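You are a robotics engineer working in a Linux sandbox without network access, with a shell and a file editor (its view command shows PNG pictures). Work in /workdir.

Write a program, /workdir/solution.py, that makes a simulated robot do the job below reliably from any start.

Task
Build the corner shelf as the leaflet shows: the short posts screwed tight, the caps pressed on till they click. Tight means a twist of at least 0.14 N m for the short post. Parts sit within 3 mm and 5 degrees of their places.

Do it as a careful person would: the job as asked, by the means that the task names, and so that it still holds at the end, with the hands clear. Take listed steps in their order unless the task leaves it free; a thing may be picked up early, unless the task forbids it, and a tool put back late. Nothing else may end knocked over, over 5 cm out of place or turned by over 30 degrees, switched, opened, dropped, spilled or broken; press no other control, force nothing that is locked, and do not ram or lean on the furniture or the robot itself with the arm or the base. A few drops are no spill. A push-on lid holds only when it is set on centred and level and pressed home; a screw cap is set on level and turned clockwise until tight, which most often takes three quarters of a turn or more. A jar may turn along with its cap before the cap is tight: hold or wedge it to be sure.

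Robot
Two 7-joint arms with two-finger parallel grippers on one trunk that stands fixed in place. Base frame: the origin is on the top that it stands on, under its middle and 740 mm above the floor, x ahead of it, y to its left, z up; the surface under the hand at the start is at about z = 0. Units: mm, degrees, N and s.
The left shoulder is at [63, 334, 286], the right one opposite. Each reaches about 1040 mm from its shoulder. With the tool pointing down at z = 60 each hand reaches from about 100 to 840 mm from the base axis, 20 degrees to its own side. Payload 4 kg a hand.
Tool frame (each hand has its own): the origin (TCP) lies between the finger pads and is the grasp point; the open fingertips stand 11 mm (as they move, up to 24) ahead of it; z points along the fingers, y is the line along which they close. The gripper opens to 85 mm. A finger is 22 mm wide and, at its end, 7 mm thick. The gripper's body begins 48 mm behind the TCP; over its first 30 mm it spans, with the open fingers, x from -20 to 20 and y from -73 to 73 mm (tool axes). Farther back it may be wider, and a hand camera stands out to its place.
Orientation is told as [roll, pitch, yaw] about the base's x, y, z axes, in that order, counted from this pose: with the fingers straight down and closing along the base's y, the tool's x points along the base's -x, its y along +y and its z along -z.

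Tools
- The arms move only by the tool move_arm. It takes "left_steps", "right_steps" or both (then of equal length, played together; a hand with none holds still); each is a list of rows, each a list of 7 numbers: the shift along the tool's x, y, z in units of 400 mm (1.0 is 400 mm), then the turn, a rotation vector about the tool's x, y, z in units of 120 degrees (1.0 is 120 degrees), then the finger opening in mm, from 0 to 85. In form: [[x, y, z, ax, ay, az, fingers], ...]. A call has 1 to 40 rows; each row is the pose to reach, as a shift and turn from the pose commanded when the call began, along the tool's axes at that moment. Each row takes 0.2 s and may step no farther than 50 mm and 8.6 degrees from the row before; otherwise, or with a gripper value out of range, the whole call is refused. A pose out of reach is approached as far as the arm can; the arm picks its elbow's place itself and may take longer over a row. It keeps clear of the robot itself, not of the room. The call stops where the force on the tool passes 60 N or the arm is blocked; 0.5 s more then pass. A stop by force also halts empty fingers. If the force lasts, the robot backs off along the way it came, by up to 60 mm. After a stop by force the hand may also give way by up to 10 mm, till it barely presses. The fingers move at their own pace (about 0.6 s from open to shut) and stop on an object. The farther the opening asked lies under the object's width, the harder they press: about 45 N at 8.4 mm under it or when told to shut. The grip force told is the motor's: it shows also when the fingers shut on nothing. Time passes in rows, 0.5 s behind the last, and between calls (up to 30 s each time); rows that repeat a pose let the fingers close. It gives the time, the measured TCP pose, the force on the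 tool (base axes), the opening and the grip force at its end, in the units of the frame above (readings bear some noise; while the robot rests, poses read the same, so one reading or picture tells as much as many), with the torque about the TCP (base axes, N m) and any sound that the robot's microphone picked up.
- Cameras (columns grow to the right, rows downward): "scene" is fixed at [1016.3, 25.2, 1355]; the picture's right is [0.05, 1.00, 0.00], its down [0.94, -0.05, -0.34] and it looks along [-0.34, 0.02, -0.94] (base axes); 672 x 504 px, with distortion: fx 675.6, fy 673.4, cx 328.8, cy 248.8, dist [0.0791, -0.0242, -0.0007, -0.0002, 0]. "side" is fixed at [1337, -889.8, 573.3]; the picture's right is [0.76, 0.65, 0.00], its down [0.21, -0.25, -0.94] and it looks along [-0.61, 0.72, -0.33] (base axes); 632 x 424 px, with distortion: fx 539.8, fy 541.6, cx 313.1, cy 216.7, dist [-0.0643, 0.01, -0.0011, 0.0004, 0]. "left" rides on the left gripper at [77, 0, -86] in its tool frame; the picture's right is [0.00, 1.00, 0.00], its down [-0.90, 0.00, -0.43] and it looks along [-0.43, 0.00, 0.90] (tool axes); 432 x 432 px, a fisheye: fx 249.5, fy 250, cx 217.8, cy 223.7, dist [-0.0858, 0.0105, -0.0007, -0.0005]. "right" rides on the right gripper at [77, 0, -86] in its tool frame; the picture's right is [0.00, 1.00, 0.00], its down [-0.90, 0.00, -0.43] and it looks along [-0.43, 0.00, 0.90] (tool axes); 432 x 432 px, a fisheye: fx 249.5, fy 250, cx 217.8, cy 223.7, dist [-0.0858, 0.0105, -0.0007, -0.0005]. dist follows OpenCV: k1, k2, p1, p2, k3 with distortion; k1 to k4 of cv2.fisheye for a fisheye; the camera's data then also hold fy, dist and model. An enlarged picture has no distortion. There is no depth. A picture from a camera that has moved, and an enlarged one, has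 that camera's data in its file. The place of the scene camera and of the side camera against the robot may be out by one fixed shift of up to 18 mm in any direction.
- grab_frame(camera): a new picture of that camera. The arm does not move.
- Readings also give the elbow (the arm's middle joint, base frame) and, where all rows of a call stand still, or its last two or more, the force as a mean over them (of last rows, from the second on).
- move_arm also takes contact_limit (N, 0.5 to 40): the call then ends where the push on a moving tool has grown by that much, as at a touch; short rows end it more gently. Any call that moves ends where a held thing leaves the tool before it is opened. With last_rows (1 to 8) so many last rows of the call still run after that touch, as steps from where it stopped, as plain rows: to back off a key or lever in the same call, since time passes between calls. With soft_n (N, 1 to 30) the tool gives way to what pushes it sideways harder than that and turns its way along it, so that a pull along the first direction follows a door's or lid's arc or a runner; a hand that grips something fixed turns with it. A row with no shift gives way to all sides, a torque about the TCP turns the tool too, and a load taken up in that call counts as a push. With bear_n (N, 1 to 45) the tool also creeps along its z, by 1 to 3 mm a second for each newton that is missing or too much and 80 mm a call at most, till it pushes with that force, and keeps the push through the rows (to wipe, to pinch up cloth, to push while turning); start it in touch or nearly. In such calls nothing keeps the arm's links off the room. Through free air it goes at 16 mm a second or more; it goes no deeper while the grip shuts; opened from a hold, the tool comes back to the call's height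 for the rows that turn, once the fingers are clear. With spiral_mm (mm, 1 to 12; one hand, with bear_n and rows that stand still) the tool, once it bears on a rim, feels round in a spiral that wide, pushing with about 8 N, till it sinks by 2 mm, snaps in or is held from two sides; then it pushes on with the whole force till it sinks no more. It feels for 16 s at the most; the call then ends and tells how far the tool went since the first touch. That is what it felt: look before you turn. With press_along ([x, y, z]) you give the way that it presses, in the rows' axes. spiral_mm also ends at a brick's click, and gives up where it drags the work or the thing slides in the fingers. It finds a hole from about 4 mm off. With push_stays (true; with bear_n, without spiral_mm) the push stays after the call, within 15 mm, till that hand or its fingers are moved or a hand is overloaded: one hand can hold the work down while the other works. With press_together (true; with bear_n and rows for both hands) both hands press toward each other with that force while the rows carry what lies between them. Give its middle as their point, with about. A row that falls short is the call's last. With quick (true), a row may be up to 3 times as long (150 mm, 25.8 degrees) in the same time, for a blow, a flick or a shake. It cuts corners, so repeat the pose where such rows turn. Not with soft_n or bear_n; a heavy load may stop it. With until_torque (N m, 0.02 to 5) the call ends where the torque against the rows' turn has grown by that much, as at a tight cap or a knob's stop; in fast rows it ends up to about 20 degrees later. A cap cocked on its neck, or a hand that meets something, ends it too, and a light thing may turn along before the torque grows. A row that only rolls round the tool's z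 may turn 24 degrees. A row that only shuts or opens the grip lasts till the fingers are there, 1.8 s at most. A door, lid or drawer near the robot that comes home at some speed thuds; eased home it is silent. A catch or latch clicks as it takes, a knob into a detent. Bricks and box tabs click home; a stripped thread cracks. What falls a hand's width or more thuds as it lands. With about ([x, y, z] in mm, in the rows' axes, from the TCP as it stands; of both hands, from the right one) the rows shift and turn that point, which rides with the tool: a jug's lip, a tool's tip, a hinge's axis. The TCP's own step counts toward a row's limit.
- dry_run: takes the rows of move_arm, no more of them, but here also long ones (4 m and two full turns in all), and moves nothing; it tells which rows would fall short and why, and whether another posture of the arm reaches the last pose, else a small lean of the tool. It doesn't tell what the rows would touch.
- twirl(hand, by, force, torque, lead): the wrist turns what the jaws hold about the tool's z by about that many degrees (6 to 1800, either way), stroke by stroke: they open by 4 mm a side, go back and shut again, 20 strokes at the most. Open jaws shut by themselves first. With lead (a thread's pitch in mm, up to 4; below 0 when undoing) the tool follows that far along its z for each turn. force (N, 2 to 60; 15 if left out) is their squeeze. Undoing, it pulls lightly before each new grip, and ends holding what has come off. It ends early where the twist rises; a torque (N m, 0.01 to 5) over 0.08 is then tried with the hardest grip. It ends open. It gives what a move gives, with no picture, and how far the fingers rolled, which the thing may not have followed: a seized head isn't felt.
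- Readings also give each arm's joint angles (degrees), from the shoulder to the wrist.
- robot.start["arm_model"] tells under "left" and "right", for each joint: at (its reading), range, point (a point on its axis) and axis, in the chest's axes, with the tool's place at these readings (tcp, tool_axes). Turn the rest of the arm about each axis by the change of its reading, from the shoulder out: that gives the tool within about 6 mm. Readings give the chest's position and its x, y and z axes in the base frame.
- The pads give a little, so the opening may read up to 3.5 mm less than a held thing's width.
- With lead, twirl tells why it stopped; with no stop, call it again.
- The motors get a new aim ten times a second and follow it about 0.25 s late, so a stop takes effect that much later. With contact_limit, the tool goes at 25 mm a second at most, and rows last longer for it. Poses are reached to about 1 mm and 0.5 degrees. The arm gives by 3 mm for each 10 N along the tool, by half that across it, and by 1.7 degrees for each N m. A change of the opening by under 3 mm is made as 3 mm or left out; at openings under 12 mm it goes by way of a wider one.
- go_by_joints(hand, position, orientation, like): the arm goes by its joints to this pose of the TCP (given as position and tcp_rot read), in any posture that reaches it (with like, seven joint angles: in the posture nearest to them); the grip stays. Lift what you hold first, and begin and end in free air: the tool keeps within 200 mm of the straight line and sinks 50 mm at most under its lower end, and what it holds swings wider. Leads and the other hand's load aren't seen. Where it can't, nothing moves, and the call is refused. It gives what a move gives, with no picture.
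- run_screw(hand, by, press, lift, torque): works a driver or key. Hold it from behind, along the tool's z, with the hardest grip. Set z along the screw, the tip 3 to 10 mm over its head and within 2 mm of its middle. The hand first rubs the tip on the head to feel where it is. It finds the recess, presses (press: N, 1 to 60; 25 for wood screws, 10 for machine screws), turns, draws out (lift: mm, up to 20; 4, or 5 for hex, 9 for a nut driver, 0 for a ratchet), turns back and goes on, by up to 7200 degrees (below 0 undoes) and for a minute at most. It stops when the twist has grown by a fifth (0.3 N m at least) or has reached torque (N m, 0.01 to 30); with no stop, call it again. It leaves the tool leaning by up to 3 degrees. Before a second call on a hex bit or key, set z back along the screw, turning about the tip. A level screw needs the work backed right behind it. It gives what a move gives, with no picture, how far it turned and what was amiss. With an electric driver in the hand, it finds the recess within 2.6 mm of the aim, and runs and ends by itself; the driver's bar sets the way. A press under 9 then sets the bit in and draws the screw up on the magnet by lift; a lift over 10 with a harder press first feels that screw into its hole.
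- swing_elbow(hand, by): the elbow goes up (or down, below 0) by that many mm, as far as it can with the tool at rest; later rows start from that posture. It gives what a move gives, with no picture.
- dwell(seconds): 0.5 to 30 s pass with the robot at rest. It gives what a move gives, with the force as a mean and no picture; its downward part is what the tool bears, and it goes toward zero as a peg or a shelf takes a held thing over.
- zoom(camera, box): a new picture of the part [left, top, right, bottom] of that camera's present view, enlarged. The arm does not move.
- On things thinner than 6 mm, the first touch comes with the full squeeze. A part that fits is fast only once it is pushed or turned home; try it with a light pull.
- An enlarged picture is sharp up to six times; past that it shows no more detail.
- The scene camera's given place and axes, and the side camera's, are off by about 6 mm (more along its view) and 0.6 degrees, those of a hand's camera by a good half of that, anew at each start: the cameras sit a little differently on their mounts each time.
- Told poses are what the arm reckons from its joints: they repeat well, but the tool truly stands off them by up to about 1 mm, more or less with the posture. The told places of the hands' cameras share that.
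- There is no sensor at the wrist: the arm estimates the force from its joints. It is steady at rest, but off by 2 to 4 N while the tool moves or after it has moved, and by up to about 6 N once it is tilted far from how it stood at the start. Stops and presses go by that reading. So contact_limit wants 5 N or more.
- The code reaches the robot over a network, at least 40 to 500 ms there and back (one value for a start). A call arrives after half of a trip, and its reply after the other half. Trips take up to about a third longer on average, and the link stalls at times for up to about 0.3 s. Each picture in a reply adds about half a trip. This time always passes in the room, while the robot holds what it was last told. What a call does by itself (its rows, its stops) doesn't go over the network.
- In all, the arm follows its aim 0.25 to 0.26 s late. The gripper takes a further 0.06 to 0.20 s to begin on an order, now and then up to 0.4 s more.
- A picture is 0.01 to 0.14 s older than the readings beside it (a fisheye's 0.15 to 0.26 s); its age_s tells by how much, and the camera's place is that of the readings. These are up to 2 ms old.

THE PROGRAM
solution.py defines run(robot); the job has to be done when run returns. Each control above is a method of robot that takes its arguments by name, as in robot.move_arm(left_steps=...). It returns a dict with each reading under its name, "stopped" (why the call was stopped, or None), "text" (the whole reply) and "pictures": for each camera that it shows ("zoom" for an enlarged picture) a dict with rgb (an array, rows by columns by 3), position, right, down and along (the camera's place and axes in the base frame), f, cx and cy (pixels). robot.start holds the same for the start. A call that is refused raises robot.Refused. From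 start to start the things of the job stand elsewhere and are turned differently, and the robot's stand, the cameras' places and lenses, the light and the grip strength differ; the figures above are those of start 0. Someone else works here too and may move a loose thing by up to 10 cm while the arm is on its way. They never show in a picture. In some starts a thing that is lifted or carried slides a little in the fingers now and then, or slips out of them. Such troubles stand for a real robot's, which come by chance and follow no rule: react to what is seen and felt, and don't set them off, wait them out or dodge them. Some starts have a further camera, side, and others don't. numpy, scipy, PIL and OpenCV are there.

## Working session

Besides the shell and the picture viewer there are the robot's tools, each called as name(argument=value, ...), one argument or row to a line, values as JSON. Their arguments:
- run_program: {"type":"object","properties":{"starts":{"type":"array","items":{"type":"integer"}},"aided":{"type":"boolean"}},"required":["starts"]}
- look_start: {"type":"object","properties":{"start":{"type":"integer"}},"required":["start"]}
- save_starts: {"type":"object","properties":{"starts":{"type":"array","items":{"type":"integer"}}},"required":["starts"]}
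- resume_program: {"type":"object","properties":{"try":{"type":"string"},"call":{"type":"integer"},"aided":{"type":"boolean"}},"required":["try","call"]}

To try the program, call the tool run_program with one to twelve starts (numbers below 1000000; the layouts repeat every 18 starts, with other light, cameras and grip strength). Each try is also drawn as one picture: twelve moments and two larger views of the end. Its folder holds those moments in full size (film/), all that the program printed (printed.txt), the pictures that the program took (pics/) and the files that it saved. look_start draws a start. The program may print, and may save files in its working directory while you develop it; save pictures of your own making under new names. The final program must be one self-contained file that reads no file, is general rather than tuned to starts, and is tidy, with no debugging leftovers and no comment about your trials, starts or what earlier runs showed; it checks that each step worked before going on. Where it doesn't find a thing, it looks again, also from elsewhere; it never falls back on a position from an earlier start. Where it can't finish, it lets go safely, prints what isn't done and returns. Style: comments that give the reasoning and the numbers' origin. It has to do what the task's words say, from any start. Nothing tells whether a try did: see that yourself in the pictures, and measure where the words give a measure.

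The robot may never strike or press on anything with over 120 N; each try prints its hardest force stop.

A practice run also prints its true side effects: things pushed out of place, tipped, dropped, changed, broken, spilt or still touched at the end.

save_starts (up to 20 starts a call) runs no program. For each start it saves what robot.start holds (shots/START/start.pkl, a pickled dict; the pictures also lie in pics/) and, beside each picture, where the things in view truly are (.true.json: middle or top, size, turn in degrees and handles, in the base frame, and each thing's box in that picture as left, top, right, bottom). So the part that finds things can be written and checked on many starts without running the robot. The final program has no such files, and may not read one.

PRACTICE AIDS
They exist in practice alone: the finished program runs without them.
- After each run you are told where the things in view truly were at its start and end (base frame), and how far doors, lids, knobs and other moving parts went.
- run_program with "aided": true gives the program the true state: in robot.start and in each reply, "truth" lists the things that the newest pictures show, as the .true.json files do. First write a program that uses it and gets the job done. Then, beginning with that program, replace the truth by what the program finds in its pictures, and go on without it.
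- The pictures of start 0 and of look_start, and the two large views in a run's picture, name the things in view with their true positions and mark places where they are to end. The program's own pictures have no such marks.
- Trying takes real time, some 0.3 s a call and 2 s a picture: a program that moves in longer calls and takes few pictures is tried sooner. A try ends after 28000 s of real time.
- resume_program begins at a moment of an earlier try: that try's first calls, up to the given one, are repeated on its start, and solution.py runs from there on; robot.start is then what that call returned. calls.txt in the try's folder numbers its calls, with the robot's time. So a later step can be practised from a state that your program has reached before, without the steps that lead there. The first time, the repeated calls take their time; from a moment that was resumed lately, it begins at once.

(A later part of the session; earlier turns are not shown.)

```bash
cd /workdir/dev && cat g_job.py
```

```text
# ---------------------------------------------------------------------------------------------
# Finding the kit and handling its parts.
# ---------------------------------------------------------------------------------------------

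KIT = {SHORT: 3, LONG: 3, CAP: 3, HOLED: 2}


def mat_shades(base, views):
    """How the board's mat looks in these pictures: the coolest third of what shows of the board."""
    grid = np.stack(np.meshgrid(*(np.arange(a + 10, b - 10, 5) for a, b in BOARD.T), [BOARD_TOP]), -1)
    colours = np.vstack([view.sample(view.project(base(grid[:, :, 0]))).reshape(-1, 4) for view in views])
    found = shades(colours[colours[:, 3] > 0.999])
    return np.median(found[found[:, 1] <= np.percentile(found[:, 1], 33)], axis=0)


def overlap(a, b):
    """Whether the core of round part a lies in b, so that not both can be real."""
    core = a.kind.middle + (a.kind.skin - a.kind.middle) * (0.5, 0.5, 0.8)
    return b.kind.distance(b.pose.inv()(a.pose(core))).min() < -1.5 or norm(a.middle - b.middle) < 15


def centred(kind, carried):
    """A round part's pose in the tool frame, once the pads have brought its axis between them."""
    return Pose(carried(kind.middle) * (1, 0, 1), swing(carried.axis, carried.axis * (1, 0, 1)) @ carried.R) @ Pose(-kind.middle)


class Bench:
    def __init__(self, robot):
        self.robot, self.room = robot, None
        self.hands = [Hand(robot, name) for name in ("right", "left")]
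        pictures = robot.start["pictures"]
        for hand in self.hands:
            hand.camera = Camera(pictures[hand.name], hand.pose.inv() @ camera_pose(pictures[hand.name]))
        self.scene = Camera(pictures["scene"], camera_pose(pictures["scene"]))
        self.busy = self.hands[0]
        self.bases = {}         # the bottom tier's pose as each arm reckons it

    def park(self, hand):
        if norm(hand.aim.p - hand.home.p) > 5:
            travel(self.room, hand, hand.home)

    def use(self, hand):
        """Only one arm is over the work at a time."""
        for other in self.hands:
            if other is not hand:
                self.park(other)
        self.busy = hand
        return hand

    def nearest(self, point):
        return self.use(self.hands[int(point[1] > 0)])

    def overview(self, points):
        picture = self.robot.zoom(camera="scene", box=self.scene.box(Pose(), points))["pictures"]["zoom"]
        return View(picture, self.scene, Pose())

    def set_up(self):
        """Finds the bottom tier, and calibrates all three cameras on it."""
        for hand in self.hands:
            hand.move(hand.aim + Z * max(390 - hand.aim.p[2], 0))
            hand.jump(hand.home)
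        view = self.overview(corners((200, -600, 0), (800, 600, 0)))
        tiers = [fit(HOLED, pose, [view], (20, 20, 0.1, 0.1, 0.1, 5)) for y in (-330, 0, 330)
                 for score, pose in spot(view, HOLED, attitudes(HOLED), vec(500, y, 30), 200, 4, 3) if score > 0.5]
        # The bottom tier lies between the other two, and shows studs where they show holes.
        for rough in sorted(tiers, key=lambda pose: support(HOLED, pose, [view]) - support(BOTTOM, pose, [view])):
            if all(self.calibrate(hand, rough) for hand in self.hands):
                break
        else:
            raise Mishap("the bottom tier is not to be seen")
        self.room = Room(Part(BOTTOM, self.bases[self.hands[0]].towards(self.bases[self.hands[1]], 0.5)))
        base = self.room.base.pose
        self.scene.mat = mat_shades(base, [view])
        view = self.overview(base(corners((-40, -40, 0), (210, 210, 0))))
        self.scene.told = self.scene.told + (base.p - fit(BOTTOM, rough + Z * (base.p - rough.p), [view], (20, 20, 0.1, 0.1, 0.1, 5)).p)
        fit(BOTTOM, base, [view], np.full(6, 0.01), camera=self.scene)

    def calibrate(self, hand, rough):
        """Six pictures from all round tell the tier's place apart from the camera's mounting error.
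        The tier's height is known from the top that it stands on, which fixes the scale."""
        middle, views = rough(vec(75, 75, 0)), []
        for side, lean, offset in ((-90, 0, (-60, -70, 270)), (-90, 0, (90, -30, 240)), (0, 0, (70, -60, 270)),
                                   (90, 0, (90, 40, 240)), (90, 0, (-60, 70, 270)), (70 * hand.side, 25, (70, 170 * hand.side, 220))):
            travel(None, hand, camera_at(hand, middle + offset, side, lean))
            views += snap(hand, rough(np.vstack([ring(195, 0, 8, span=90), corners((-20, -20, 0), (0, 190, 30))])))
        travel(None, hand, hand.home)
        pose = spot(views[1], HOLED, attitudes(HOLED), vec(*middle[:2], -TABLE_TOP), 60, 3, 1)[0][1]
        hand.camera.error = np.zeros(6)
        pose = fit(BOTTOM, pose, views, (20, 20, 0.3, 0.2, 0.2, 5), (10, 8, 6, 4, 3, 2, 1.5, 1, 1), hand.camera)
        self.bases[hand], hand.camera.mat = pose, mat_shades(pose, views)
        return support(BOTTOM, pose, views) > max(0.45, support(HOLED, pose, views))

    def missing(self, kind):
        return max(KIT[kind] - sum(part.kind is kind for part in self.room.parts), 0)

    def tiles(self):
        """The board and the table round it, in four enlarged pictures of the scene camera."""
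        for hand in self.hands:
            self.park(hand)
        middles = self.room.jig([(165, y, BOARD_TOP) for y in (-305, -55, 195, 445)])
        return [(middle, self.overview(middle + corners((-260, -190, 0), (260, 190, 0)))) for middle in middles]

    def survey_tiers(self):
        """Finds the loose tiers anew. One that the scene camera misses may have come down on the shelf."""
        room, tiles = self.room, self.tiles()
        before, built = room.loose(HOLED), [part for part in room.parts if part.built]
        room.parts = [part for part in room.parts if part not in before]
        hints = [(score, Part(HOLED, fit(HOLED, pose, [view], (10, 10, 3, 1, 1, 5)))) for middle, view in tiles
                 for score, pose in spot(view.without(built), HOLED, attitudes(HOLED), middle + vec(-60, 0, 25), 150, 4, 2)]
        hints.sort(key=lambda hint: -hint[0])

        def fresh(part):
            return self.missing(HOLED) and all(norm((part.middle - other.middle)[:2]) > 80 for other in room.loose(HOLED))

        for score, part in hints:
            if score > 0.6 and fresh(part):
                room.parts.append(part)
        if self.missing(HOLED):
            top = max(part.pose(part.kind.skin)[:, 2].max() for part in built)
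            self.inspect_tier(vec(*room.base.middle[:2], top), top - vec(0, 25, 50, 80))
        for _, part in hints[:5]:
            if fresh(part):
                self.inspect_tier(part.middle, room.board + vec(0, 25, 50, 80))

    def inspect_tier(self, centre, heights):
        room = self.room
        views = look(room, self.nearest(centre), centre, 145, room.parts, [dome(centre, 145)])
        merit, part = tier_reading(room, views, centre, heights)
        if merit > 0.45:
            room.parts.append(part)
            return part
        return None

    def hints(self):
        """Where the scene camera makes out loose round parts: (score, part), the clearest first."""
        room, found = self.room, []
        for middle, view in self.tiles():
            view = view.without([part for part in room.parts if part.built or part.kind is HOLED])
            for kind, x in itertools.product(PEGS, (-125, 125)):
                found += [(score, Part(kind, pose)) for score, pose in spot(view, kind, attitudes(kind), middle + X * x, 126, 2, 5)]
        return sorted((hint for hint in found if not room.printed(hint[1])), key=lambda hint: -hint[0])

    def survey(self, wanted):
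        """Brings the record of loose round parts up to date.
        The scene camera tells where to look, the close-ups what is there."""
        room, hints, looked = self.room, self.hints(), []
        likely = [hint for score, hint in hints if score > 0.45]

        def follow(point, half=45.0):
            if all(norm(point - place) > 0.6 * half for place in looked):
                looked.append(point)
                with contextlib.suppress(OutOfSight):
                    self.inspect(point, half)

        def vacant(hint):
            return not any(overlap(hint, part) for part in room.parts)

        doubtful = [part for kind in PEGS for part in room.loose(kind)
                    if not any(hint.kind is kind and norm((hint.middle - part.middle)[:2]) < 12 for hint in likely)]
        # Upright long posts are in the hands' way, so they count as there until they have been looked for.
        tall = [Part(LONG, room.jig @ Pose(pin)) for pin in LONG_PINS if self.missing(LONG)]
        for hint in tall + [hint for hint in likely if hint.kind is LONG and hint.tilt < 10][:len(room.loose(LONG)) + self.missing(LONG)]:
            if vacant(hint):
                room.parts.append(hint)
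                doubtful.insert(0, hint)
        for part in doubtful:
            if part in room.parts:
                follow(room.floor(part.middle))
        for hint in likely:
            if self.missing(hint.kind) and vacant(hint):
                follow(vec(*hint.middle[:2], room.board))
        # What is still missing may have fallen onto a tier, or lie where the scene camera cannot make it out.
        top = max((part for part in room.parts if part.built and isinstance(part.kind, Tier)), key=lambda tier: tier.middle[2])
        further = [(tier.middle, 75) for tier in [top] + room.loose(HOLED)]
        further += [(vec(*hint.middle[:2], room.board), 45) for _, hint in hints if hint.kind is wanted and vacant(hint)][:5]
        grid = room.jig([(x, y, BOARD_TOP) for x in (-10, 115, 240) for y in range(-340, 560, 125)])
        further += [(point, 66) for point in sorted(grid, key=lambda point: norm(point - room.base.middle))]
        for point, half in further:
            if wanted in PEGS and self.missing(wanted):
                follow(point, half)

    def inspect(self, centre, half):
        """Renews what is known of the loose round parts whose middles lie within `half` of a place."""
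        room = self.room

        def there(part):
            off = part.middle - centre
            return part.kind in PEGS and not part.built and np.abs(off[:2]).max() < half and -25 < off[2] < 75

        before = [part for part in room.parts if there(part)]
        frame = np.vstack([dome(centre, half + 40)] + [frames(part)[0] for part in before])
        views = look(room, self.nearest(centre), centre, half + 40, before, [frame])
        unseen = [part for part in before if min(view.shows(part) for view in views) < 0.6]
        room.parts = [part for part in room.parts if part not in before]
        covers = [part for part in room.parts if part.middle[2] > centre[2] + 8 and (part.built or part.kind is HOLED)]
        views = [view.without(covers) for view in views]
        found = [entry for kind in PEGS for entry in readings(room, kind, views, centre, half + 6, before)]
        for merit, part in sorted(found, key=lambda entry: -entry[0]):
            # Edges in the arm's shadow are faint, so less will do for a part that lies as it was last seen.
            # One too many has to be plain to see; then another must have gone from its recorded place.
            known = any(old.kind is part.kind and norm(old.middle - part.middle) < 5
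                        and angle(old.pose.axis, part.pose.axis) < 10 for old in before)
            least = 0.28 if known else 0.42 if self.missing(part.kind) else 0.62
            if merit > least and not any(overlap(part, other) for other in room.parts):
                room.rest(part, views[0].pose.p / 2 + views[1].pose.p / 2)
                room.parts.append(part)
        # What was not in full view cannot be ruled out.
        room.parts += [part for part in unseen if not any(overlap(part, other) for other in room.parts)]
        return [part for part in room.parts if there(part)]

    def confirm(self, hand, part):
        """A last look from close by, since the part may have been moved while the arm was on its way."""
        kind = part.kind
        covers = [other for other in self.room.loose(HOLED) if other.middle[2] > part.middle[2] + 10]
        views = [view.without(covers) for view in snap(hand, *frames(part))]
        poses = [fit(kind, part.pose, views, (2, 2, 2, 1, 1, 1), (*reaches, 2, 1.5, 1, 1)) for reaches in ((), (5, 4, 3))]
        merits = [support(kind, pose, views) for pose in poses]
        if max(merits) < 0.17:
            raise Mishap(f"a {kind.name} is no longer where it was")
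        seen = Part(kind, poses[int(merits[1] > merits[0] + 0.05)])
        if kind in PEGS:
            # One picture does not tell the depth, so only a level shift across the line of sight counts.
            ray, shift = unit(part.middle - views[0].pose.p), seen.middle - part.middle
            seen.pose = part.pose + (shift - ray * (shift @ ray)) * (1, 1, 0)
        part.pose = seen.pose

    def approach(self, hand, part, tool, opening):
        """Brings the open jaws round a part."""
        hold = part.pose.inv() @ tool
        self.use(hand).grip(opening)
        travel(self.room, hand, tool + tool.axis * -HOVER)
        self.confirm(hand, part)
        tool = part.pose @ hold
        hand.settle(tool + tool.axis * -22)
        hand.move(hand.aim + tool.axis * 22, step=5, contact_limit=10)
        if norm(hand.pose.p - tool.p) > 3:
            self.room.snags += [tool] * (not part.built)
            raise Mishap(f"the fingers met something on their way to a {part.kind.name}")

    def drag_clear(self, part):
        """Slides a part into the open under the fingertips, whose rubber grips better than the board."""
        plan = plan_drag(self.room, self.hands, part) if part.kind is CAP or part.tilt > 45 else None
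        if plan is None:
            raise Mishap(f"there is no room to grip a {part.kind.name}")
        hand, tool, shift = plan
        self.use(hand).grip(STRADDLE)
        travel(self.room, hand, tool + Z * HOVER)
        self.confirm(hand, part)
        hand.settle(tool + Z * 8)
        if hand.feel(Z * -14):
            hand.bear(6, line(hand.aim, hand.aim + shift, 3))
            part.pose = part.pose + shift
        hand.withdraw(Z * HOVER)

    def take(self, plan):
        """Grips a part as planned and lifts it."""
        room, hand, part = self.room, plan.hand, plan.part
        self.approach(hand, part, plan.pick, plan.pick_opening)
        hand.grip(0)
        hand.plan, hand.carried = plan, hand.pose.inv() @ part.pose
        self.check_grip(hand)
        if part.kind in PEGS:
            hand.carried = centred(part.kind, hand.carried)
            shift = room.way_out(part, np.vstack([part.pose(part.kind.skin), hand.pose(gripper_skin(round(hand.width)))]))
            if shift is not None and shift.any():
                hand.move(hand.aim + shift, step=5, contact_limit=15)
        plan.pick = hand.aim
        if not hand.move(hand.aim + Z * 40, step=15):
            raise Mishap(f"a {part.kind.name} did not come up")
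        self.check_grip(hand)

    def check_grip(self, hand):
        """The opening reads up to 3.5 mm under the width of what is held."""
        if not -4 < hand.width - hand.held.kind.width < 2.5:
            raise Mishap(f"a {hand.held.kind.name} is not in the {hand.name} hand as it should be")

    def look_in_hand(self, hand):
        """Measures how the held part sits now: it can slide and turn between the pads, but no more.
        One camera tells its depth only to some 3 mm, so the pose in which it was gripped stands
        unless the picture clearly speaks against it."""
        kind, carried, doubt, steady = hand.held.kind, hand.carried, vec(4, 4, 4, 4, 4, 1), np.full(6, 0.3)
        if kind in PEGS:
            # Turned so that its own y is the tool's, which makes the doubts easy to state.
            carried, doubt = carried @ Pose(R=turn(Z * (bearing(carried.R[1]) - 90))), vec(4, 0.5, 4, 0.5, 4, 0.1)
            # An upright part that slides does so along its axis.
            steady[2] = 3 if angle((hand.pose @ carried).axis, Z) < 10 else 0.3
        pads = Pose(Z * (fingertip(kind.width) - 8))
        near = [(0, 0, 0), (-7, 0, 0), (7, 0, 0), (0, 7, 0), (0, -5, 0), (0, 0, -8), (0, 0, 8)]
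        far = itertools.product((-10, 0, 10), (0, 10), range(-36, 37, 12))
        for margin, slides, least in ((12, near, 0.42), (30, far, 0.55)):
            views = snap(hand, *frames(Part(kind, hand.pose @ carried), margin))
            self.check_grip(hand)
            tool = views[0].carrier
            starts = [tool @ pads.nudged(vec(x, 0, z, 0, lean, 0)) @ pads.inv() @ carried for x, z, lean in slides]
            poses = [fit(kind, tool @ carried, views, steady, (*reaches, 2, 1.5, 1, 1)) for reaches in ((), (6, 4, 3))]
            poses += [fit(kind, start, views, doubt, (5, 4, 3, 2, 1.5, 1, 1)) for start in starts]
            merits = [support(kind, pose, views) + trust for pose, trust in zip(poses, [0.22, 0.17] + [0] * len(starts))]
            if max(merits) > least:
                hand.carried = tool.inv() @ poses[int(np.argmax(merits))]
                return
        raise Mishap(f"a {kind.name} is not to be seen in the {hand.name} hand")

    def let_go(self, hand):
        plan, hand.plan = hand.plan, None
        plan.part.pose = hand.pose @ hand.carried
        hand.grip(plan.place_opening)
        hand.withdraw(hand.aim.axis * -HOVER)

    def set_down(self, plan):
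        """Sets the held part down, feeling for what it comes to rest on."""
        hand = plan.hand
        hand.plan = plan
        travel(self.room, hand, plan.place + Z * 30)
        clear = 8
        try:
            self.look_in_hand(hand)
        except Mishap:
            clear = 30
        hand.move(plan.aimed(plan.goal) + Z * clear, step=10)
        hand.feel(Z * -(clear + 4))
        self.let_go(hand)

    def awkwardness(self, part):
        """The handiest part is taken first, which may free the others; but before all one that has fallen onto a tier."""
        room = self.room
        shift, cost = room.way_out(part), plan_transfer(room, self.hands, part, [(0, part.pose)])[0]
        return cost + (10 if shift is None else norm(shift) / 10) + part.tilt / 30 - 20 * (room.floor(part.middle)[2] > room.board)

    def fetch(self, kind, goal):
        """Gets a round part of this kind into a hand, held so that it can go to its goal, and gives the plan."""
        room = self.room
        if not room.loose(kind):
            raise Mishap(f"no {kind.name} is to be seen")
        part = min(room.loose(kind), key=self.awkwardness)
        for _ in range(5):
            near = [found for found in self.inspect(room.floor(part.middle), 25) if found.kind is kind]
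            if not near:
                raise Mishap(f"a {kind.name} is no longer where it was")
            part = min(near, key=lambda found: norm(found.middle - part.middle))
            plan, final = self.choose(part, goal)
            if plan is None:
                self.drag_clear(part)
                continue
            self.take(plan)
            if final:
                return plan
            self.set_down(plan)
        raise Mishap(f"a {kind.name} does not stay as it is set down")

    def choose(self, part, goal):
        """The next move for a part: to its goal if it can be turned upright on the way, else upright
        onto the board, else flat onto the board so that it can be stood up from there."""
        room, kind = self.room, part.kind

        def upright():
            return [(0.1 * rank, placed(kind, spot + kind.middle)) for rank, spot in enumerate(room.free_places(part))]

        def flat():
            poses = [placed(kind, spot + Z * kind.radius, heading(way)) for spot in room.free_places(part) for way in range(90, 271, 45)]
            costs = [(gripping(room, self.hands, part, pose, (-45,)), pose) for pose in poses]
            return [(cost, pose) for cost, pose in costs if cost < np.inf and norm(pose.p - part.pose.p) > 15]

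        best = np.inf, None, False
        for handicap, goals in ((0, lambda: [(0, goal)]), (6, upright), (7, flat)):
            if best[0] > handicap + 1:
                cost, plan = plan_transfer(room, self.hands, part, goals())
                if cost + handicap < best[0]:
                    best = cost + handicap, plan, handicap == 0
        return best[1:]


def frames(part, margin=9.0):
    """What to enlarge in order to measure a part: a round one as a whole, a tier by its three corners."""
    if isinstance(part.kind, Tier):
        return [part.pose(lathe([(0, 29 + margin), (LIP_TOP, 29 + margin)], seat)) for seat in SEATS]
    points = part.pose(part.kind.skin)
    return [np.vstack([points + step for step in margin * np.vstack([np.eye(3), -np.eye(3)])])]
```

```bash
cd /workdir && ls . dev && cat build.sh res.sh lg.sh && wc -l dev/*.py && cat dev/b_motion.py
```

```text
.:
build.sh
dev
lg.sh
mont.py
pics
res.sh
runs
shots
solution.py
start0
tr.py

dev:
b_motion.py
c_shapes.py
cap_util.py
d2_spot.py
d_vision.py
dims.py
e_room.py
f_eyes.py
g_job.py
h_build.py
kin_test.py
meas.py
off.py
off2.py
offs.py
old022
showshots.py
t_col.py
t_grip.py
t_rec.py
t_show.py
t_spot.py
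x0.py
x1.py
x10.py
x11.py
x2.py
x3.py
x4.py
x5.py
x6.py
x7.py
x8.py
x9.py
z_debug.py
#!/bin/bash
cd /workdir/dev; cat b_motion.py c_shapes.py d_vision.py d2_spot.py e_room.py f_eyes.py "$@" > ../solution.py; python3 -m pyflakes ../solution.py 2>/dev/null | head; python3 -c "import ast;ast.parse(open('/workdir/solution.py').read())"
#!/bin/bash
# res.sh RUN TAG : build to resume from that state ; res.sh alone builds a fresh run
cd /workdir
if [ -n "$1" ]; then d=$(ls -d /workdir/runs/$1); sed -i "s#^RESUME=.*#RESUME='$d/state_$2.pkl'#" dev/z_debug.py; grep "STATE $2 " $d/log.txt; else sed -i "s#^RESUME=.*#RESUME=None#" dev/z_debug.py; fi
./build.sh g_job.py h_build.py z_debug.py
#!/bin/bash
# lg.sh RUN [width]: compact log
grep -v " choose " /workdir/runs/$1/log.txt | sed 's/stopped in row [0-9]* ([a-z]* hand): //; s/the force on the tool changed by as much as was asked; the.*/touch/; s/^ *\([0-9]*\)\/ *[0-9]* /\1 /; s/  */ /g; s/\[ /[/g' | cut -c1-${2:-200}
   299 dev/b_motion.py
   175 dev/c_shapes.py
    30 dev/cap_util.py
    62 dev/d2_spot.py
   225 dev/d_vision.py
    51 dev/dims.py
   265 dev/e_room.py
   147 dev/f_eyes.py
   379 dev/g_job.py
   292 dev/h_build.py
    16 dev/kin_test.py
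    85 dev/meas.py
    24 dev/off.py
    19 dev/off2.py
    16 dev/offs.py
     7 dev/showshots.py
    19 dev/t_col.py
    29 dev/t_grip.py
    15 dev/t_rec.py
    11 dev/t_show.py
    22 dev/t_spot.py
    28 dev/x0.py
    30 dev/x1.py
     7 dev/x10.py
    18 dev/x11.py
    28 dev/x2.py
    24 dev/x3.py
    16 dev/x4.py
    28 dev/x5.py
    13 dev/x6.py
    19 dev/x7.py
     8 dev/x8.py
    10 dev/x9.py
   159 dev/z_debug.py
  2576 total
import contextlib
import copy
import functools
import itertools

import cv2
import numpy as np
from scipy import ndimage
from scipy.spatial.transform import Rotation

X, Y, Z = np.eye(3)
DOWN = np.diag([-1.0, 1.0, -1.0])      # tool axes at roll = pitch = yaw = 0
WRIST, REACH = 310.0, 715.0            # TCP to wrist centre, and shoulder to wrist centre at most


def vec(*numbers):
    return np.array(numbers, float)


def unit(v):
    return v / np.linalg.norm(v, axis=-1, keepdims=True)


def norm(v):
    return float(np.linalg.norm(v))


def turn(rotvec_degrees):
    """Rotation matrix of a rotation vector given in degrees."""
    return cv2.Rodrigues(np.radians(np.asarray(rotvec_degrees, float)))[0]


def rotvec(R):
    return Rotation.from_matrix(R).as_rotvec(degrees=True)


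def angle(a, b):
    return float(np.degrees(np.arccos(np.clip(unit(a) @ unit(b), -1, 1))))


def swing(a, b):
    """The smallest rotation that takes direction a to direction b."""
    axis = np.cross(a, b)
    if norm(axis) < 1e-9:
        axis = np.cross(a, X if abs(a[0]) < 0.9 else Y)
    return turn(unit(axis) * angle(a, b))


def heading(degrees):
    return vec(np.cos(np.radians(degrees)), np.sin(np.radians(degrees)), 0)


def bearing(v):
    return float(np.degrees(np.arctan2(v[1], v[0])))


def wrap(degrees):
    return (degrees + 180) % 360 - 180


def down(camera_side, lean=0.0):
    """Tool pointing down, its camera towards the given heading, leaning that way by `lean`."""
    return turn(Z * (camera_side + 180)) @ DOWN @ turn(-Y * lean)


class Pose:
    def __init__(self, p=(0, 0, 0), R=np.eye(3)):
        self.p, self.R = np.array(p, float), np.array(R, float)

    def __matmul__(self, other):
        return Pose(self.p + self.R @ other.p, self.R @ other.R)

    def __call__(self, points):
        return np.asarray(points, float) @ self.R.T + self.p

    def __add__(self, shift):
        return Pose(self.p + shift, self.R)

    def inv(self):
        return Pose(-self.R.T @ self.p, self.R.T)

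    def nudged(self, d):
        """Shifted by d[:3] (mm) and turned by d[3:] (degrees), both in its own axes."""
        return self @ Pose(d[:3], turn(d[3:]))

    def towards(self, other, share):
        return Pose(self.p + share * (other.p - self.p),
                    self.R @ turn(share * rotvec(self.R.T @ other.R)))

    @property
    def axis(self):
        return self.R[:, 2]


def eased(length):
    """Shares of a way that is `length` rows long, slow at both ends so that nothing held is jolted."""
    pace = np.ones(int(length) + 2 if length > 1 else 1)
    pace[[0, -1]] = 0.5
    return np.cumsum(pace) / pace.sum()


def line(a, b, step=40.0):
    """Rows from pose a to pose b; a row may step 50 mm and 8.6 degrees."""
    return [a.towards(b, share) for share in eased(max(norm(b.p - a.p) / step, norm(rotvec(a.R.T @ b.R)) / 8))]


def glide(a, b, long_way):
    """Rows from a to b with the tool kept pointing downwards, turning the short or the long way round."""
    leans = [rotvec(swing(-Z, pose.axis)) for pose in (a, b)]
    first, last = (bearing(turn(-lean) @ pose.R[:, 0]) for lean, pose in zip(leans, (a, b)))
    spin = wrap(last - first) - long_way * np.copysign(360, wrap(last - first))
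    length = max(norm(b.p - a.p) / 40, (abs(spin) + norm(leans[1] - leans[0])) / 8)
    return [Pose(a.p + share * (b.p - a.p), turn(leans[0] + share * (leans[1] - leans[0])) @ down(first + share * spin))
            for share in eased(length)]


class Chain:
    """Kinematics of one arm, from the model that the robot tells."""

    def __init__(self, model, chest):
        self.at = np.array(model["at"])
        self.low, self.high = np.array(model["range"]).T
        self.points = chest(model["point"])
        self.axes = unit(np.array(model["axis"]) @ chest.R.T)
        self.tool = chest @ Pose(model["tcp"], Rotation.from_matrix(np.array(model["tool_axes"]).T).as_matrix())

    def forward(self, q):
        T, points, axes = Pose(), [], []
        for point, axis, change in zip(self.points, self.axes, q - self.at):
            points.append(T(point))
            axes.append(T.R @ axis)
            R = turn(axis * change)
            T = T @ Pose(point - R @ point, R)
        return T @ self.tool, np.array(points), np.array(axes)

    def solve(self, goal, q, free=(0, 1, 3, 4, 5, 6)):
        """Damped Newton steps on the free joints; None if they do not converge."""
        q, free = np.array(q, float), list(free)
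        for _ in range(40):
            tool, points, axes = self.forward(q)
            miss = np.r_[(goal.p - tool.p) / 300, cv2.Rodrigues(goal.R @ tool.R.T)[0].ravel()]
            if norm(miss) < 2e-3:
                return q
            J = np.hstack([np.cross(axes, tool.p - points) / 300, axes]).T[:, free]
            step = J.T @ np.linalg.solve(J @ J.T + 1e-3 * np.eye(6), miss)
            q[free] += np.degrees(step * min(1, 0.6 / norm(step)))
        return None

    def margin(self, q):
        return float(np.minimum(q - self.low, self.high - q).min())

    def follows(self, poses, q):
        """Whether the joints stay in range along these poses without the elbow swinging out."""
        for pose in poses:
            q = self.solve(pose, q)
            if q is None or self.margin(q) < 2:
                return False
        return True

    def postures(self, goal):
        """Elbow-up postures for a tool pose, the most upright elbow first."""
        wrist = goal.p - WRIST * goal.axis - self.points[0]
        for swivel in (0, 25, -25, 50, -50):
            q = vec(bearing(wrist) * np.sign(self.axes[0][2]), 35, swivel, 80, 0, 65, 0)
            tool, _, axes = self.forward(q)
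            twist = rotvec(goal.R @ (swing(tool.axis, goal.axis) @ tool.R).T)
            q[6] = twist @ goal.axis * np.sign(axes[6] @ tool.axis)
            q = self.solve(goal, q)
            if q is not None:
                yield wrap(q)


class Hand:
    """One arm. It remembers the commanded pose, because rows count from that."""

    def __init__(self, robot, name):
        self.robot, self.name, self.reply = robot, name, robot.start
        self.side = 1 if name == "left" else -1
        chest = Pose(self.reply["chest position"], np.array(self.reply["chest axes"]).T)
        self.chain = Chain(self.reply["arm_model"][name], chest)
        self.aim, self.opening = self.pose, 85.0
        self.home = Pose((450, 450 * self.side, 390), down(0))     # out of the other arm's way and the scene camera's
        self.camera = None
        self.plan, self.carried = None, None       # what it is carrying where, and that part's pose in the tool frame
        self.sounds = ""

    def reading(self, what):
        return np.array(self.reply[f"{self.name}_{what}"], float)

    @property
    def pose(self):
        return Pose(self.reading("position"),
                    Rotation.from_euler("xyz", self.reading("tcp_rot"), degrees=True).as_matrix() @ DOWN)

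    @property
    def width(self):
        return float(self.reading("grip_width"))

    @property
    def held(self):
        return self.plan and self.plan.part

    @property
    def joints(self):
        return self.reading("joint angles")

    def wrist(self, pose):
        """From the shoulder to the wrist's centre."""
        return pose.p - WRIST * pose.axis - self.chain.points[1]

    def posture(self, pose):
        """Joint angles for a pose, clear of the limits, of a straight wrist and of the other arm."""
        wrist = self.wrist(pose)
        if norm(wrist) > REACH or wrist[1] * self.side < -500:
            return None
        return next((q for q in self.chain.postures(pose) if self.chain.margin(q) > 10 and q[5] > 15), None)

    def drawn_in(self, pose):
        """The pose, moved level towards the shoulder if it is out of reach."""
        wrist = self.wrist(pose)
        spare = np.sqrt(max(REACH ** 2 - wrist[2] ** 2, 0)) / norm(wrist[:2])
        return pose + vec(*wrist[:2], 0) * min(spare - 1, 0)

    def rows(self, poses):
        rows, last = [], np.zeros(3)
        for step in (self.aim.inv() @ pose for pose in poses):
            # Past half a turn the rotation vector has to grow on instead of flipping over.
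            plain = rotvec(step.R)
            last = plain if norm(plain - last) < 180 else plain * (1 - 360 / max(norm(plain), 1e-6))
            rows.append([float(v) for v in (*(step.p / 400), *(last / 120), self.opening)])
        return rows

    def reaches(self, poses):
        """Asks the robot whether it can follow the poses. A dry run takes 40 rows, but longer ones."""
        rows = self.rows(poses[::-(1 + len(poses) // 40)][::-1])
        with contextlib.suppress(self.robot.Refused):
            return "every row is in reach" in self.robot.dry_run(**{f"{self.name}_steps": rows})["text"]
        return False

    def play(self, poses, **options):
        """Runs rows through the poses; False if that ended early or elsewhere."""
        while poses:
            # A call takes 40 rows, and a row's rotation vector must stay short of half a turn.
            count = len(list(itertools.takewhile(lambda pose: norm(rotvec(self.aim.R.T @ pose.R)) < 170, poses[:40])))
            self.reply = self.robot.move_arm(**{f"{self.name}_steps": self.rows(poses[:count])}, **options)
            self.sounds += str(self.reply.get("heard", ""))
            self.aim, poses = poses[count - 1], poses[count:]
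            # Poses are reached to about 1 mm. More means that the robot's own aim has moved: by a stop or a press.
            miss = self.aim.inv() @ self.pose
            if self.reply["stopped"] or norm(miss.p) > 3.5 or norm(rotvec(miss.R)) > 2.5:
                self.aim = self.pose
                return False
        return True

    def move(self, *goals, step=40.0, **options):
        return self.play([pose for a, b in zip((self.aim, *goals), goals) for pose in line(a, b, step)], **options)

    def settle(self, goal):
        """Goes to a pose and makes up for the millimetre by which the arm falls short of its aim."""
        self.move(goal, step=10)
        for _ in range(2):
            miss = self.pose.inv() @ goal
            if norm(miss.p) > 0.4:
                self.move(self.aim @ miss)

    def feel(self, shift, limit=5.0):
        """Creeps along until the tool meets something; tells whether it did."""
        return not self.move(self.aim + shift, step=1.5, contact_limit=limit)

    def bear(self, force, poses=None, **options):
        """Presses straight down, however the tool leans: along the poses, or else on the spot for a second."""
        self.play(poses or [self.aim] * 5, bear_n=force, press_along=(-self.aim.R[2]).tolist(), **options)

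    def withdraw(self, shift):
        """Backs off. A press leaves the aim up to 35 mm deeper than the tool, so this may take two goes."""
        goal = self.pose + shift
        if not self.move(goal, step=15):
            self.move(goal, step=15)
        self.aim = self.pose

    def twirl(self, by, torque):
        """Screws on; True once the twist has risen to the torque. The studs have a pitch of 1.25 mm."""
        self.reply = self.robot.twirl(hand=self.name, by=by, force=20, torque=torque, lead=1.25)
        self.aim, self.opening = self.pose, min(self.width, 85.0)
        return "torque asked" in (self.reply["stopped"] or "")

    def grip(self, opening):
        self.opening = min(float(opening), 85.0)
        self.play([self.aim])

    def rest(self, seconds=0.5):
        self.reply = self.robot.dwell(seconds=seconds)

    def jump(self, goal):
        """Goes by the joints, which also brings the elbow back up."""
        rpy, posture = Rotation.from_matrix(goal.R @ DOWN).as_euler("xyz", degrees=True), self.posture(goal)
        like = {} if posture is None else {"like": posture.tolist()}
        self.reply = self.robot.go_by_joints(hand=self.name, position=goal.p.tolist(), orientation=rpy.tolist(), **like)
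        self.aim = self.pose if self.reply["stopped"] else goal
```

```bash
cd /workdir/dev && cat h_build.py
```

```text
# ---------------------------------------------------------------------------------------------
# The leaflet's steps.
# ---------------------------------------------------------------------------------------------

def apart(a, b):
    """How far two poses of a tier differ at its seats."""
    return float(np.linalg.norm(a(SEATS) - b(SEATS), axis=1).max())


def levelled(pose, height):
    return Pose((*pose.p[:2], height), turn(Z * bearing(pose.R[:, 0])))


class Place:
    """Where a part belongs: on a seat of a tier, or (a tier) over three posts."""

    def __init__(self, kind, on, seat=None):
        self.kind, self.on, self.seat = kind, on, seat
        self.part, self.fast = None, False

    @property
    def done(self):
        return self.part and (self.fast or self.kind not in (SHORT, CAP))

    @property
    def pose(self):
        if self.seat is not None:
            return self.on.part.pose @ Pose(self.seat)
        # The tier goes where its holes best match the tips of the posts.
        tips = np.array([post.part.pose(Z * post.kind.height) for post in self.on])
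        have, want = ((points - points.mean(axis=0)) @ (1, 1j, 0) for points in (SEATS, tips))
        R = turn(Z * np.angle(np.vdot(have, want), deg=True))
        shoulder = self.on[0].pose.p[2] + self.on[0].kind.body + 0.5
        return Pose((*(tips.mean(axis=0) - R @ SEATS.mean(axis=0))[:2], shoulder), R)

    def fill(self, part):
        self.part, part.built = part, True


class Job(Bench):
    def __init__(self, robot):
        super().__init__(robot)
        tier = Place(BOTTOM, None)
        self.places = [tier]
        for kind in (SHORT, LONG, CAP):
            self.places += [Place(kind, tier, seat) for seat in SEATS]
            if kind is not CAP:
                tier = Place(HOLED, self.places[-3:])
                self.places.append(tier)

    @property
    def to_do(self):
        return [place for place in self.places if not place.done]

    def strike(self, place):
        if place.part:
            self.room.parts.remove(place.part)
        place.part, place.fast = None, False

    def review(self, hand):
        """Measures the top tier and what stands on it, and strikes from the record what is not in its place."""
        room = self.room
        top = [place for place in self.places if isinstance(place.kind, Tier) and place.part][-1]
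        above = [place for place in self.places if place.on is top]
        tier, height = top.part, PLATE + above[0].kind.height
        posts = [part for part in room.parts if part.built and part.kind in PEGS and part.middle[2] > tier.pose.p[2] - 60]
        views = look(room, self.use(hand), tier.middle + Z * height / 3, 125, room.parts,
                     [tier.pose(lathe([(0, 40), (height, 18)], seat)) for seat in SEATS])
        bare = [view.without(posts) for view in views]
        pose = fit(tier.kind, tier.pose, bare, (3, 3, 2, 1, 1, 2), (6, 4, 3, 2, 1.5, 1, 1))
        level = levelled(pose, tier.pose.p[2])
        if support(tier.kind, pose, bare) < 0.4 or apart(pose, level) > 3:
            if top.kind is HOLED:
                for place in [top] + above:
                    self.strike(place)
            raise Mishap(f"the {top.kind.name} does not lie as it should")
        tier.pose = level
        for k, place in enumerate(above):
            pose = fit(place.kind, place.pose, views[k::3], (1, 1, 4, 2, 2, 1), (6, 4, 3, 2, 1.5, 1, 1))
            high = pose.p[2] - place.pose.p[2]
            if support(place.kind, pose, views[k::3]) < 0.3 or high > PROUD[place.kind] + 3:
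                self.strike(place)
                continue
            if not place.part:
                place.fill(Part(place.kind, pose))
                room.parts.append(place.part)
            place.part.pose, place.fast = pose, place.fast and high < 3

    def set_on(self, place):
        """Sets a round part on its peg, and lets it go there."""
        kind = place.kind
        plan = self.fetch(kind, place.pose + Z * PROUD[kind])
        hand, peg = plan.hand, Part(PEGS[kind], place.pose)
        # From this height the camera sees the peg past the part, in the arm's posture for setting it on.
        travel(self.room, hand, plan.place + Z * (peg.kind.height + 36))
        views = snap(hand, *frames(peg))
        self.look_in_hand(hand)
        views = [view.without([Part(kind, hand.pose @ hand.carried)]) for view in views]
        seen = fit(peg.kind, peg.pose, views, (2, 2, 0.05, 0.1, 0.1, 0.1), (4, 3, 2, 1.5, 1, 1))
        seat = Pose((seen if support(peg.kind, seen, views) > 0.4 else peg.pose).p)
        tool = plan.aimed(seat)
        tool = tool + Z * self.sound_out(hand, place, tool)
        hand.settle(tool + Z * (peg.kind.height + 4))
        hand.sounds = ""
        hand.feel(Z * -(peg.kind.height + 7))

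        def stuck(slack=0.0):
            high = hand.pose.p[2] - tool.p[2]
            return "snap" not in hand.sounds and high > (PROUD[kind] + peg.kind.straight) / 2 + slack

        for width in (4, 7):
            if stuck():
                hand.bear(8, spiral_mm=width)
        # A thread takes hold at once and would bring the tier along, so in doubt a short post is not lifted again.
        if stuck(1.5 * (kind is SHORT)):
            raise Mishap(f"a {kind.name} does not go onto its {peg.kind.name}")
        self.let_go(hand)
        place.fill(plan.part)
        place.part.pose = seat + Z * PROUD[kind]
        place.fast = kind is CAP and "snap" in hand.sounds

    def sound_out(self, hand, place, tool):
        """Touches the tier beside the peg with the held part, and tells how much higher than reckoned the tool then is.
        On and in the peg differ by as little as 4 mm, which pictures alone cannot tell."""
        inward, clear = bearing(place.on.part.middle - place.pose.p), PEGS[place.kind].height + 8
        gripper = tool(gripper_skin(round(hand.width)))
        aside = max((heading(inward + way) * 25 for way in (0, -20, 20, -40, 40)),
                    key=lambda shift: self.room.gap(gripper + shift, [hand.held], 12))
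        hand.move(tool + aside + Z * (clear + 12), step=15)
        if not hand.feel(Z * -(clear + 12 + 15)):
            raise Mishap(f"a {place.kind.name} does not meet the tier")
        high = hand.pose.p[2] - tool.p[2]
        hand.withdraw(Z * clear)
        return high

    def from_above(self, part, hold):
        """The hand and the tool pose for working along the axis of a part that stands in its place."""
        options = [(0.5 * (hand is not self.busy) + abs(wrap(bearing(tool.R[:, 0]) - bearing(hand.aim.R[:, 0]))) / 400, (hand, tool))
                   for hand in self.hands for _, tool in spun(Pose(part.pose.p), hold)]
        found = cheapest(options, lambda option: (crowding(self.room, option[0], part, option[1])[0], option))[1]
        if found is None:
            raise Mishap(f"there is no room to get at a {part.kind.name}")
        return found

    def tighten(self, place):
        """Four turns bring a post home. The twist asked is well over the 0.14 N m, as it is only estimated;
        the pads slip at about 0.4 N m, which the thread bears."""
        hand, tool = self.from_above(place.part, holds(SHORT, 0)[-1][1])
        self.approach(hand, place.part, tool, SHORT.width + 14)
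        # A rise may be no more than the tier catching in its jig, so it has to come twice in a row.
        place.fast = any(hand.twirl(1800, 0.2) and hand.twirl(45, 0.22) for _ in range(5))
        hand.grip(SHORT.width + 16)
        hand.withdraw(Z * 65)

    def press_home(self, place):
        """Presses on a cap's flat top with the shut fingers, no harder than it takes to click."""
        hand, tool = self.from_above(place.part, Pose(Z * (CAP.height + fingertip(0)), DOWN))
        self.use(hand).grip(0)
        travel(self.room, hand, tool + Z * 25)
        hand.settle(tool + Z * 6)
        hand.sounds = ""
        if hand.feel(Z * -12):
            for force in (12, 20, 28, 36, 45):
                if "snap" not in hand.sounds:
                    hand.bear(force)
            # If even the hardest press is silent, the cap has clicked before; the review tells if it is down.
            place.fast = True
        hand.withdraw(Z * 45)

    def square_up(self):
        """Screwing moves the bottom tier within the play of its jig; this slides it back to the middle."""
        room, base = self.room, self.room.base
        plan = plan_tier(room, self.hands, base, room.jig)[1]
        if plan and apart(base.pose, room.jig) > 2:
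            self.approach(plan.hand, base, plan.pick, plan.pick_opening)
            plan.hand.grip(0)
            plan.hand.settle(levelled(room.jig, 0) @ levelled(base.pose, 0).inv() @ plan.hand.pose)
            plan.hand.grip(plan.pick_opening)
            plan.hand.withdraw(Z * HOVER)
            base.pose = room.jig

    def take_tier(self, tier, goal):
        room = self.room
        room.parts.remove(tier)
        tier = self.inspect_tier(tier.middle, tier.pose.p[2] + vec(0, -20))
        if tier is None:
            raise Mishap("a holed tier is no longer where it was")
        plan = plan_tier(room, self.hands, tier, goal)[1]
        if plan is None:
            raise Mishap("there is no room to grip a holed tier")
        self.take(plan)
        return plan

    def lay_tier(self, place):
        room = self.room
        if not room.loose(HOLED):
            raise Mishap("no holed tier is to be seen")
        if place.on[0].kind is SHORT:
            self.square_up()
        tier = min(room.loose(HOLED), key=lambda tier: plan_tier(room, self.hands, tier, place.pose)[0])
        self.review(self.nearest(tier.middle))
        if self.to_do[0] is not place:
            raise Mishap("a post is not in its place")
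        plan = self.take_tier(tier, place.pose)
        hand, clear = plan.hand, place.on[0].kind.height - place.on[0].kind.body
        for _ in range(3):
            travel(room, hand, plan.aimed(place.pose) + Z * (clear + 25))
            self.look_in_hand(hand)
            hand.settle(plan.aimed(place.pose) + Z * (clear + 5))
            hand.feel(Z * -(clear + 9))
            # A tier that catches on a spigot tips in the fingers, with too little force to be felt.
            self.look_in_hand(hand)
            if apart(hand.pose @ hand.carried, place.pose) < 4.5:
                break
            hand.withdraw(Z * (clear + 25))
        else:
            raise Mishap("a holed tier does not go over the spigots")
        self.let_go(hand)
        place.fill(plan.part)
        place.part.pose = place.pose

    def work_on(self, place):
        if place.kind is HOLED:
            self.lay_tier(place)
        elif not place.part:
            self.set_on(place)
        if not place.done:
            (self.tighten if place.kind is SHORT else self.press_home)(place)
        self.review(self.busy)
        if not place.done:
            raise Mishap(f"a {place.kind.name} is not home")

    def free_hands(self):
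        """Puts back what is still held, and takes both hands out of the work."""
        for hand in sorted(self.hands, key=lambda hand: hand is not self.busy):
            hand.rest()
            if hand.held and hand.width > hand.held.kind.width / 2:
                hand.withdraw(Z * 30)
                self.set_down(hand.plan.undone())
            hand.plan = None
            if hand.pose.p[2] < 380:
                hand.grip(max(hand.width, 8) + 4 * (hand.reading("grasp_force") > 5))
                hand.withdraw(hand.pose.axis * -HOVER)
                hand.move(hand.drawn_in(Pose((*hand.aim.p[:2], 380), hand.aim.R)))
            self.park(hand)

    def take_stock(self):
        """Looks at everything anew."""
        if self.room is None:
            self.set_up()
            self.places[0].fill(self.room.base)
            self.survey_tiers()
        else:
            self.survey_tiers()
            self.clear_shelf()
            self.review(self.busy)
        if self.to_do:
            self.survey(self.to_do[0].kind)

    def clear_shelf(self):
        """A tier that has come down on the shelf is in its place, or else goes back onto its rests."""
        room, place = self.room, next((place for place in self.to_do if place.kind is HOLED), None)
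        for tier in room.loose(HOLED):
            if room.base.kind.distance(room.base.pose.inv()(tier.pose(HOLED.skin)) * (1, 1, 0)).min() > 2:
                continue
            if place is self.to_do[0] and apart(tier.pose, place.pose) < 4:
                place.fill(tier)
                tier.pose = place.pose
                continue
            rests = [room.jig @ Pose((0, y, 17)) for y in (-255, 255)]
            self.set_down(self.take_tier(tier, max(rests, key=lambda rest: room.gap(rest(HOLED.skin), [tier] + room.fixtures, 60))))


def run(robot):
    job, setbacks = Job(robot), []
    # Each mishap leads to a fresh look at everything. Six at the same stage of the work end the attempt.
    while job.to_do and setbacks.count(len(job.to_do)) < 6:
        try:
            if setbacks:
                job.free_hands()
            job.take_stock()
            while job.to_do:
                job.work_on(job.to_do[0])
        except Exception as error:
            trouble = error
            setbacks.append(len(job.to_do))
    with contextlib.suppress(Mishap, robot.Refused):
        job.free_hands()
    if job.to_do:
        print(f"Not done: {', '.join(place.kind.name for place in job.to_do)}. Last trouble: {trouble}")
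```

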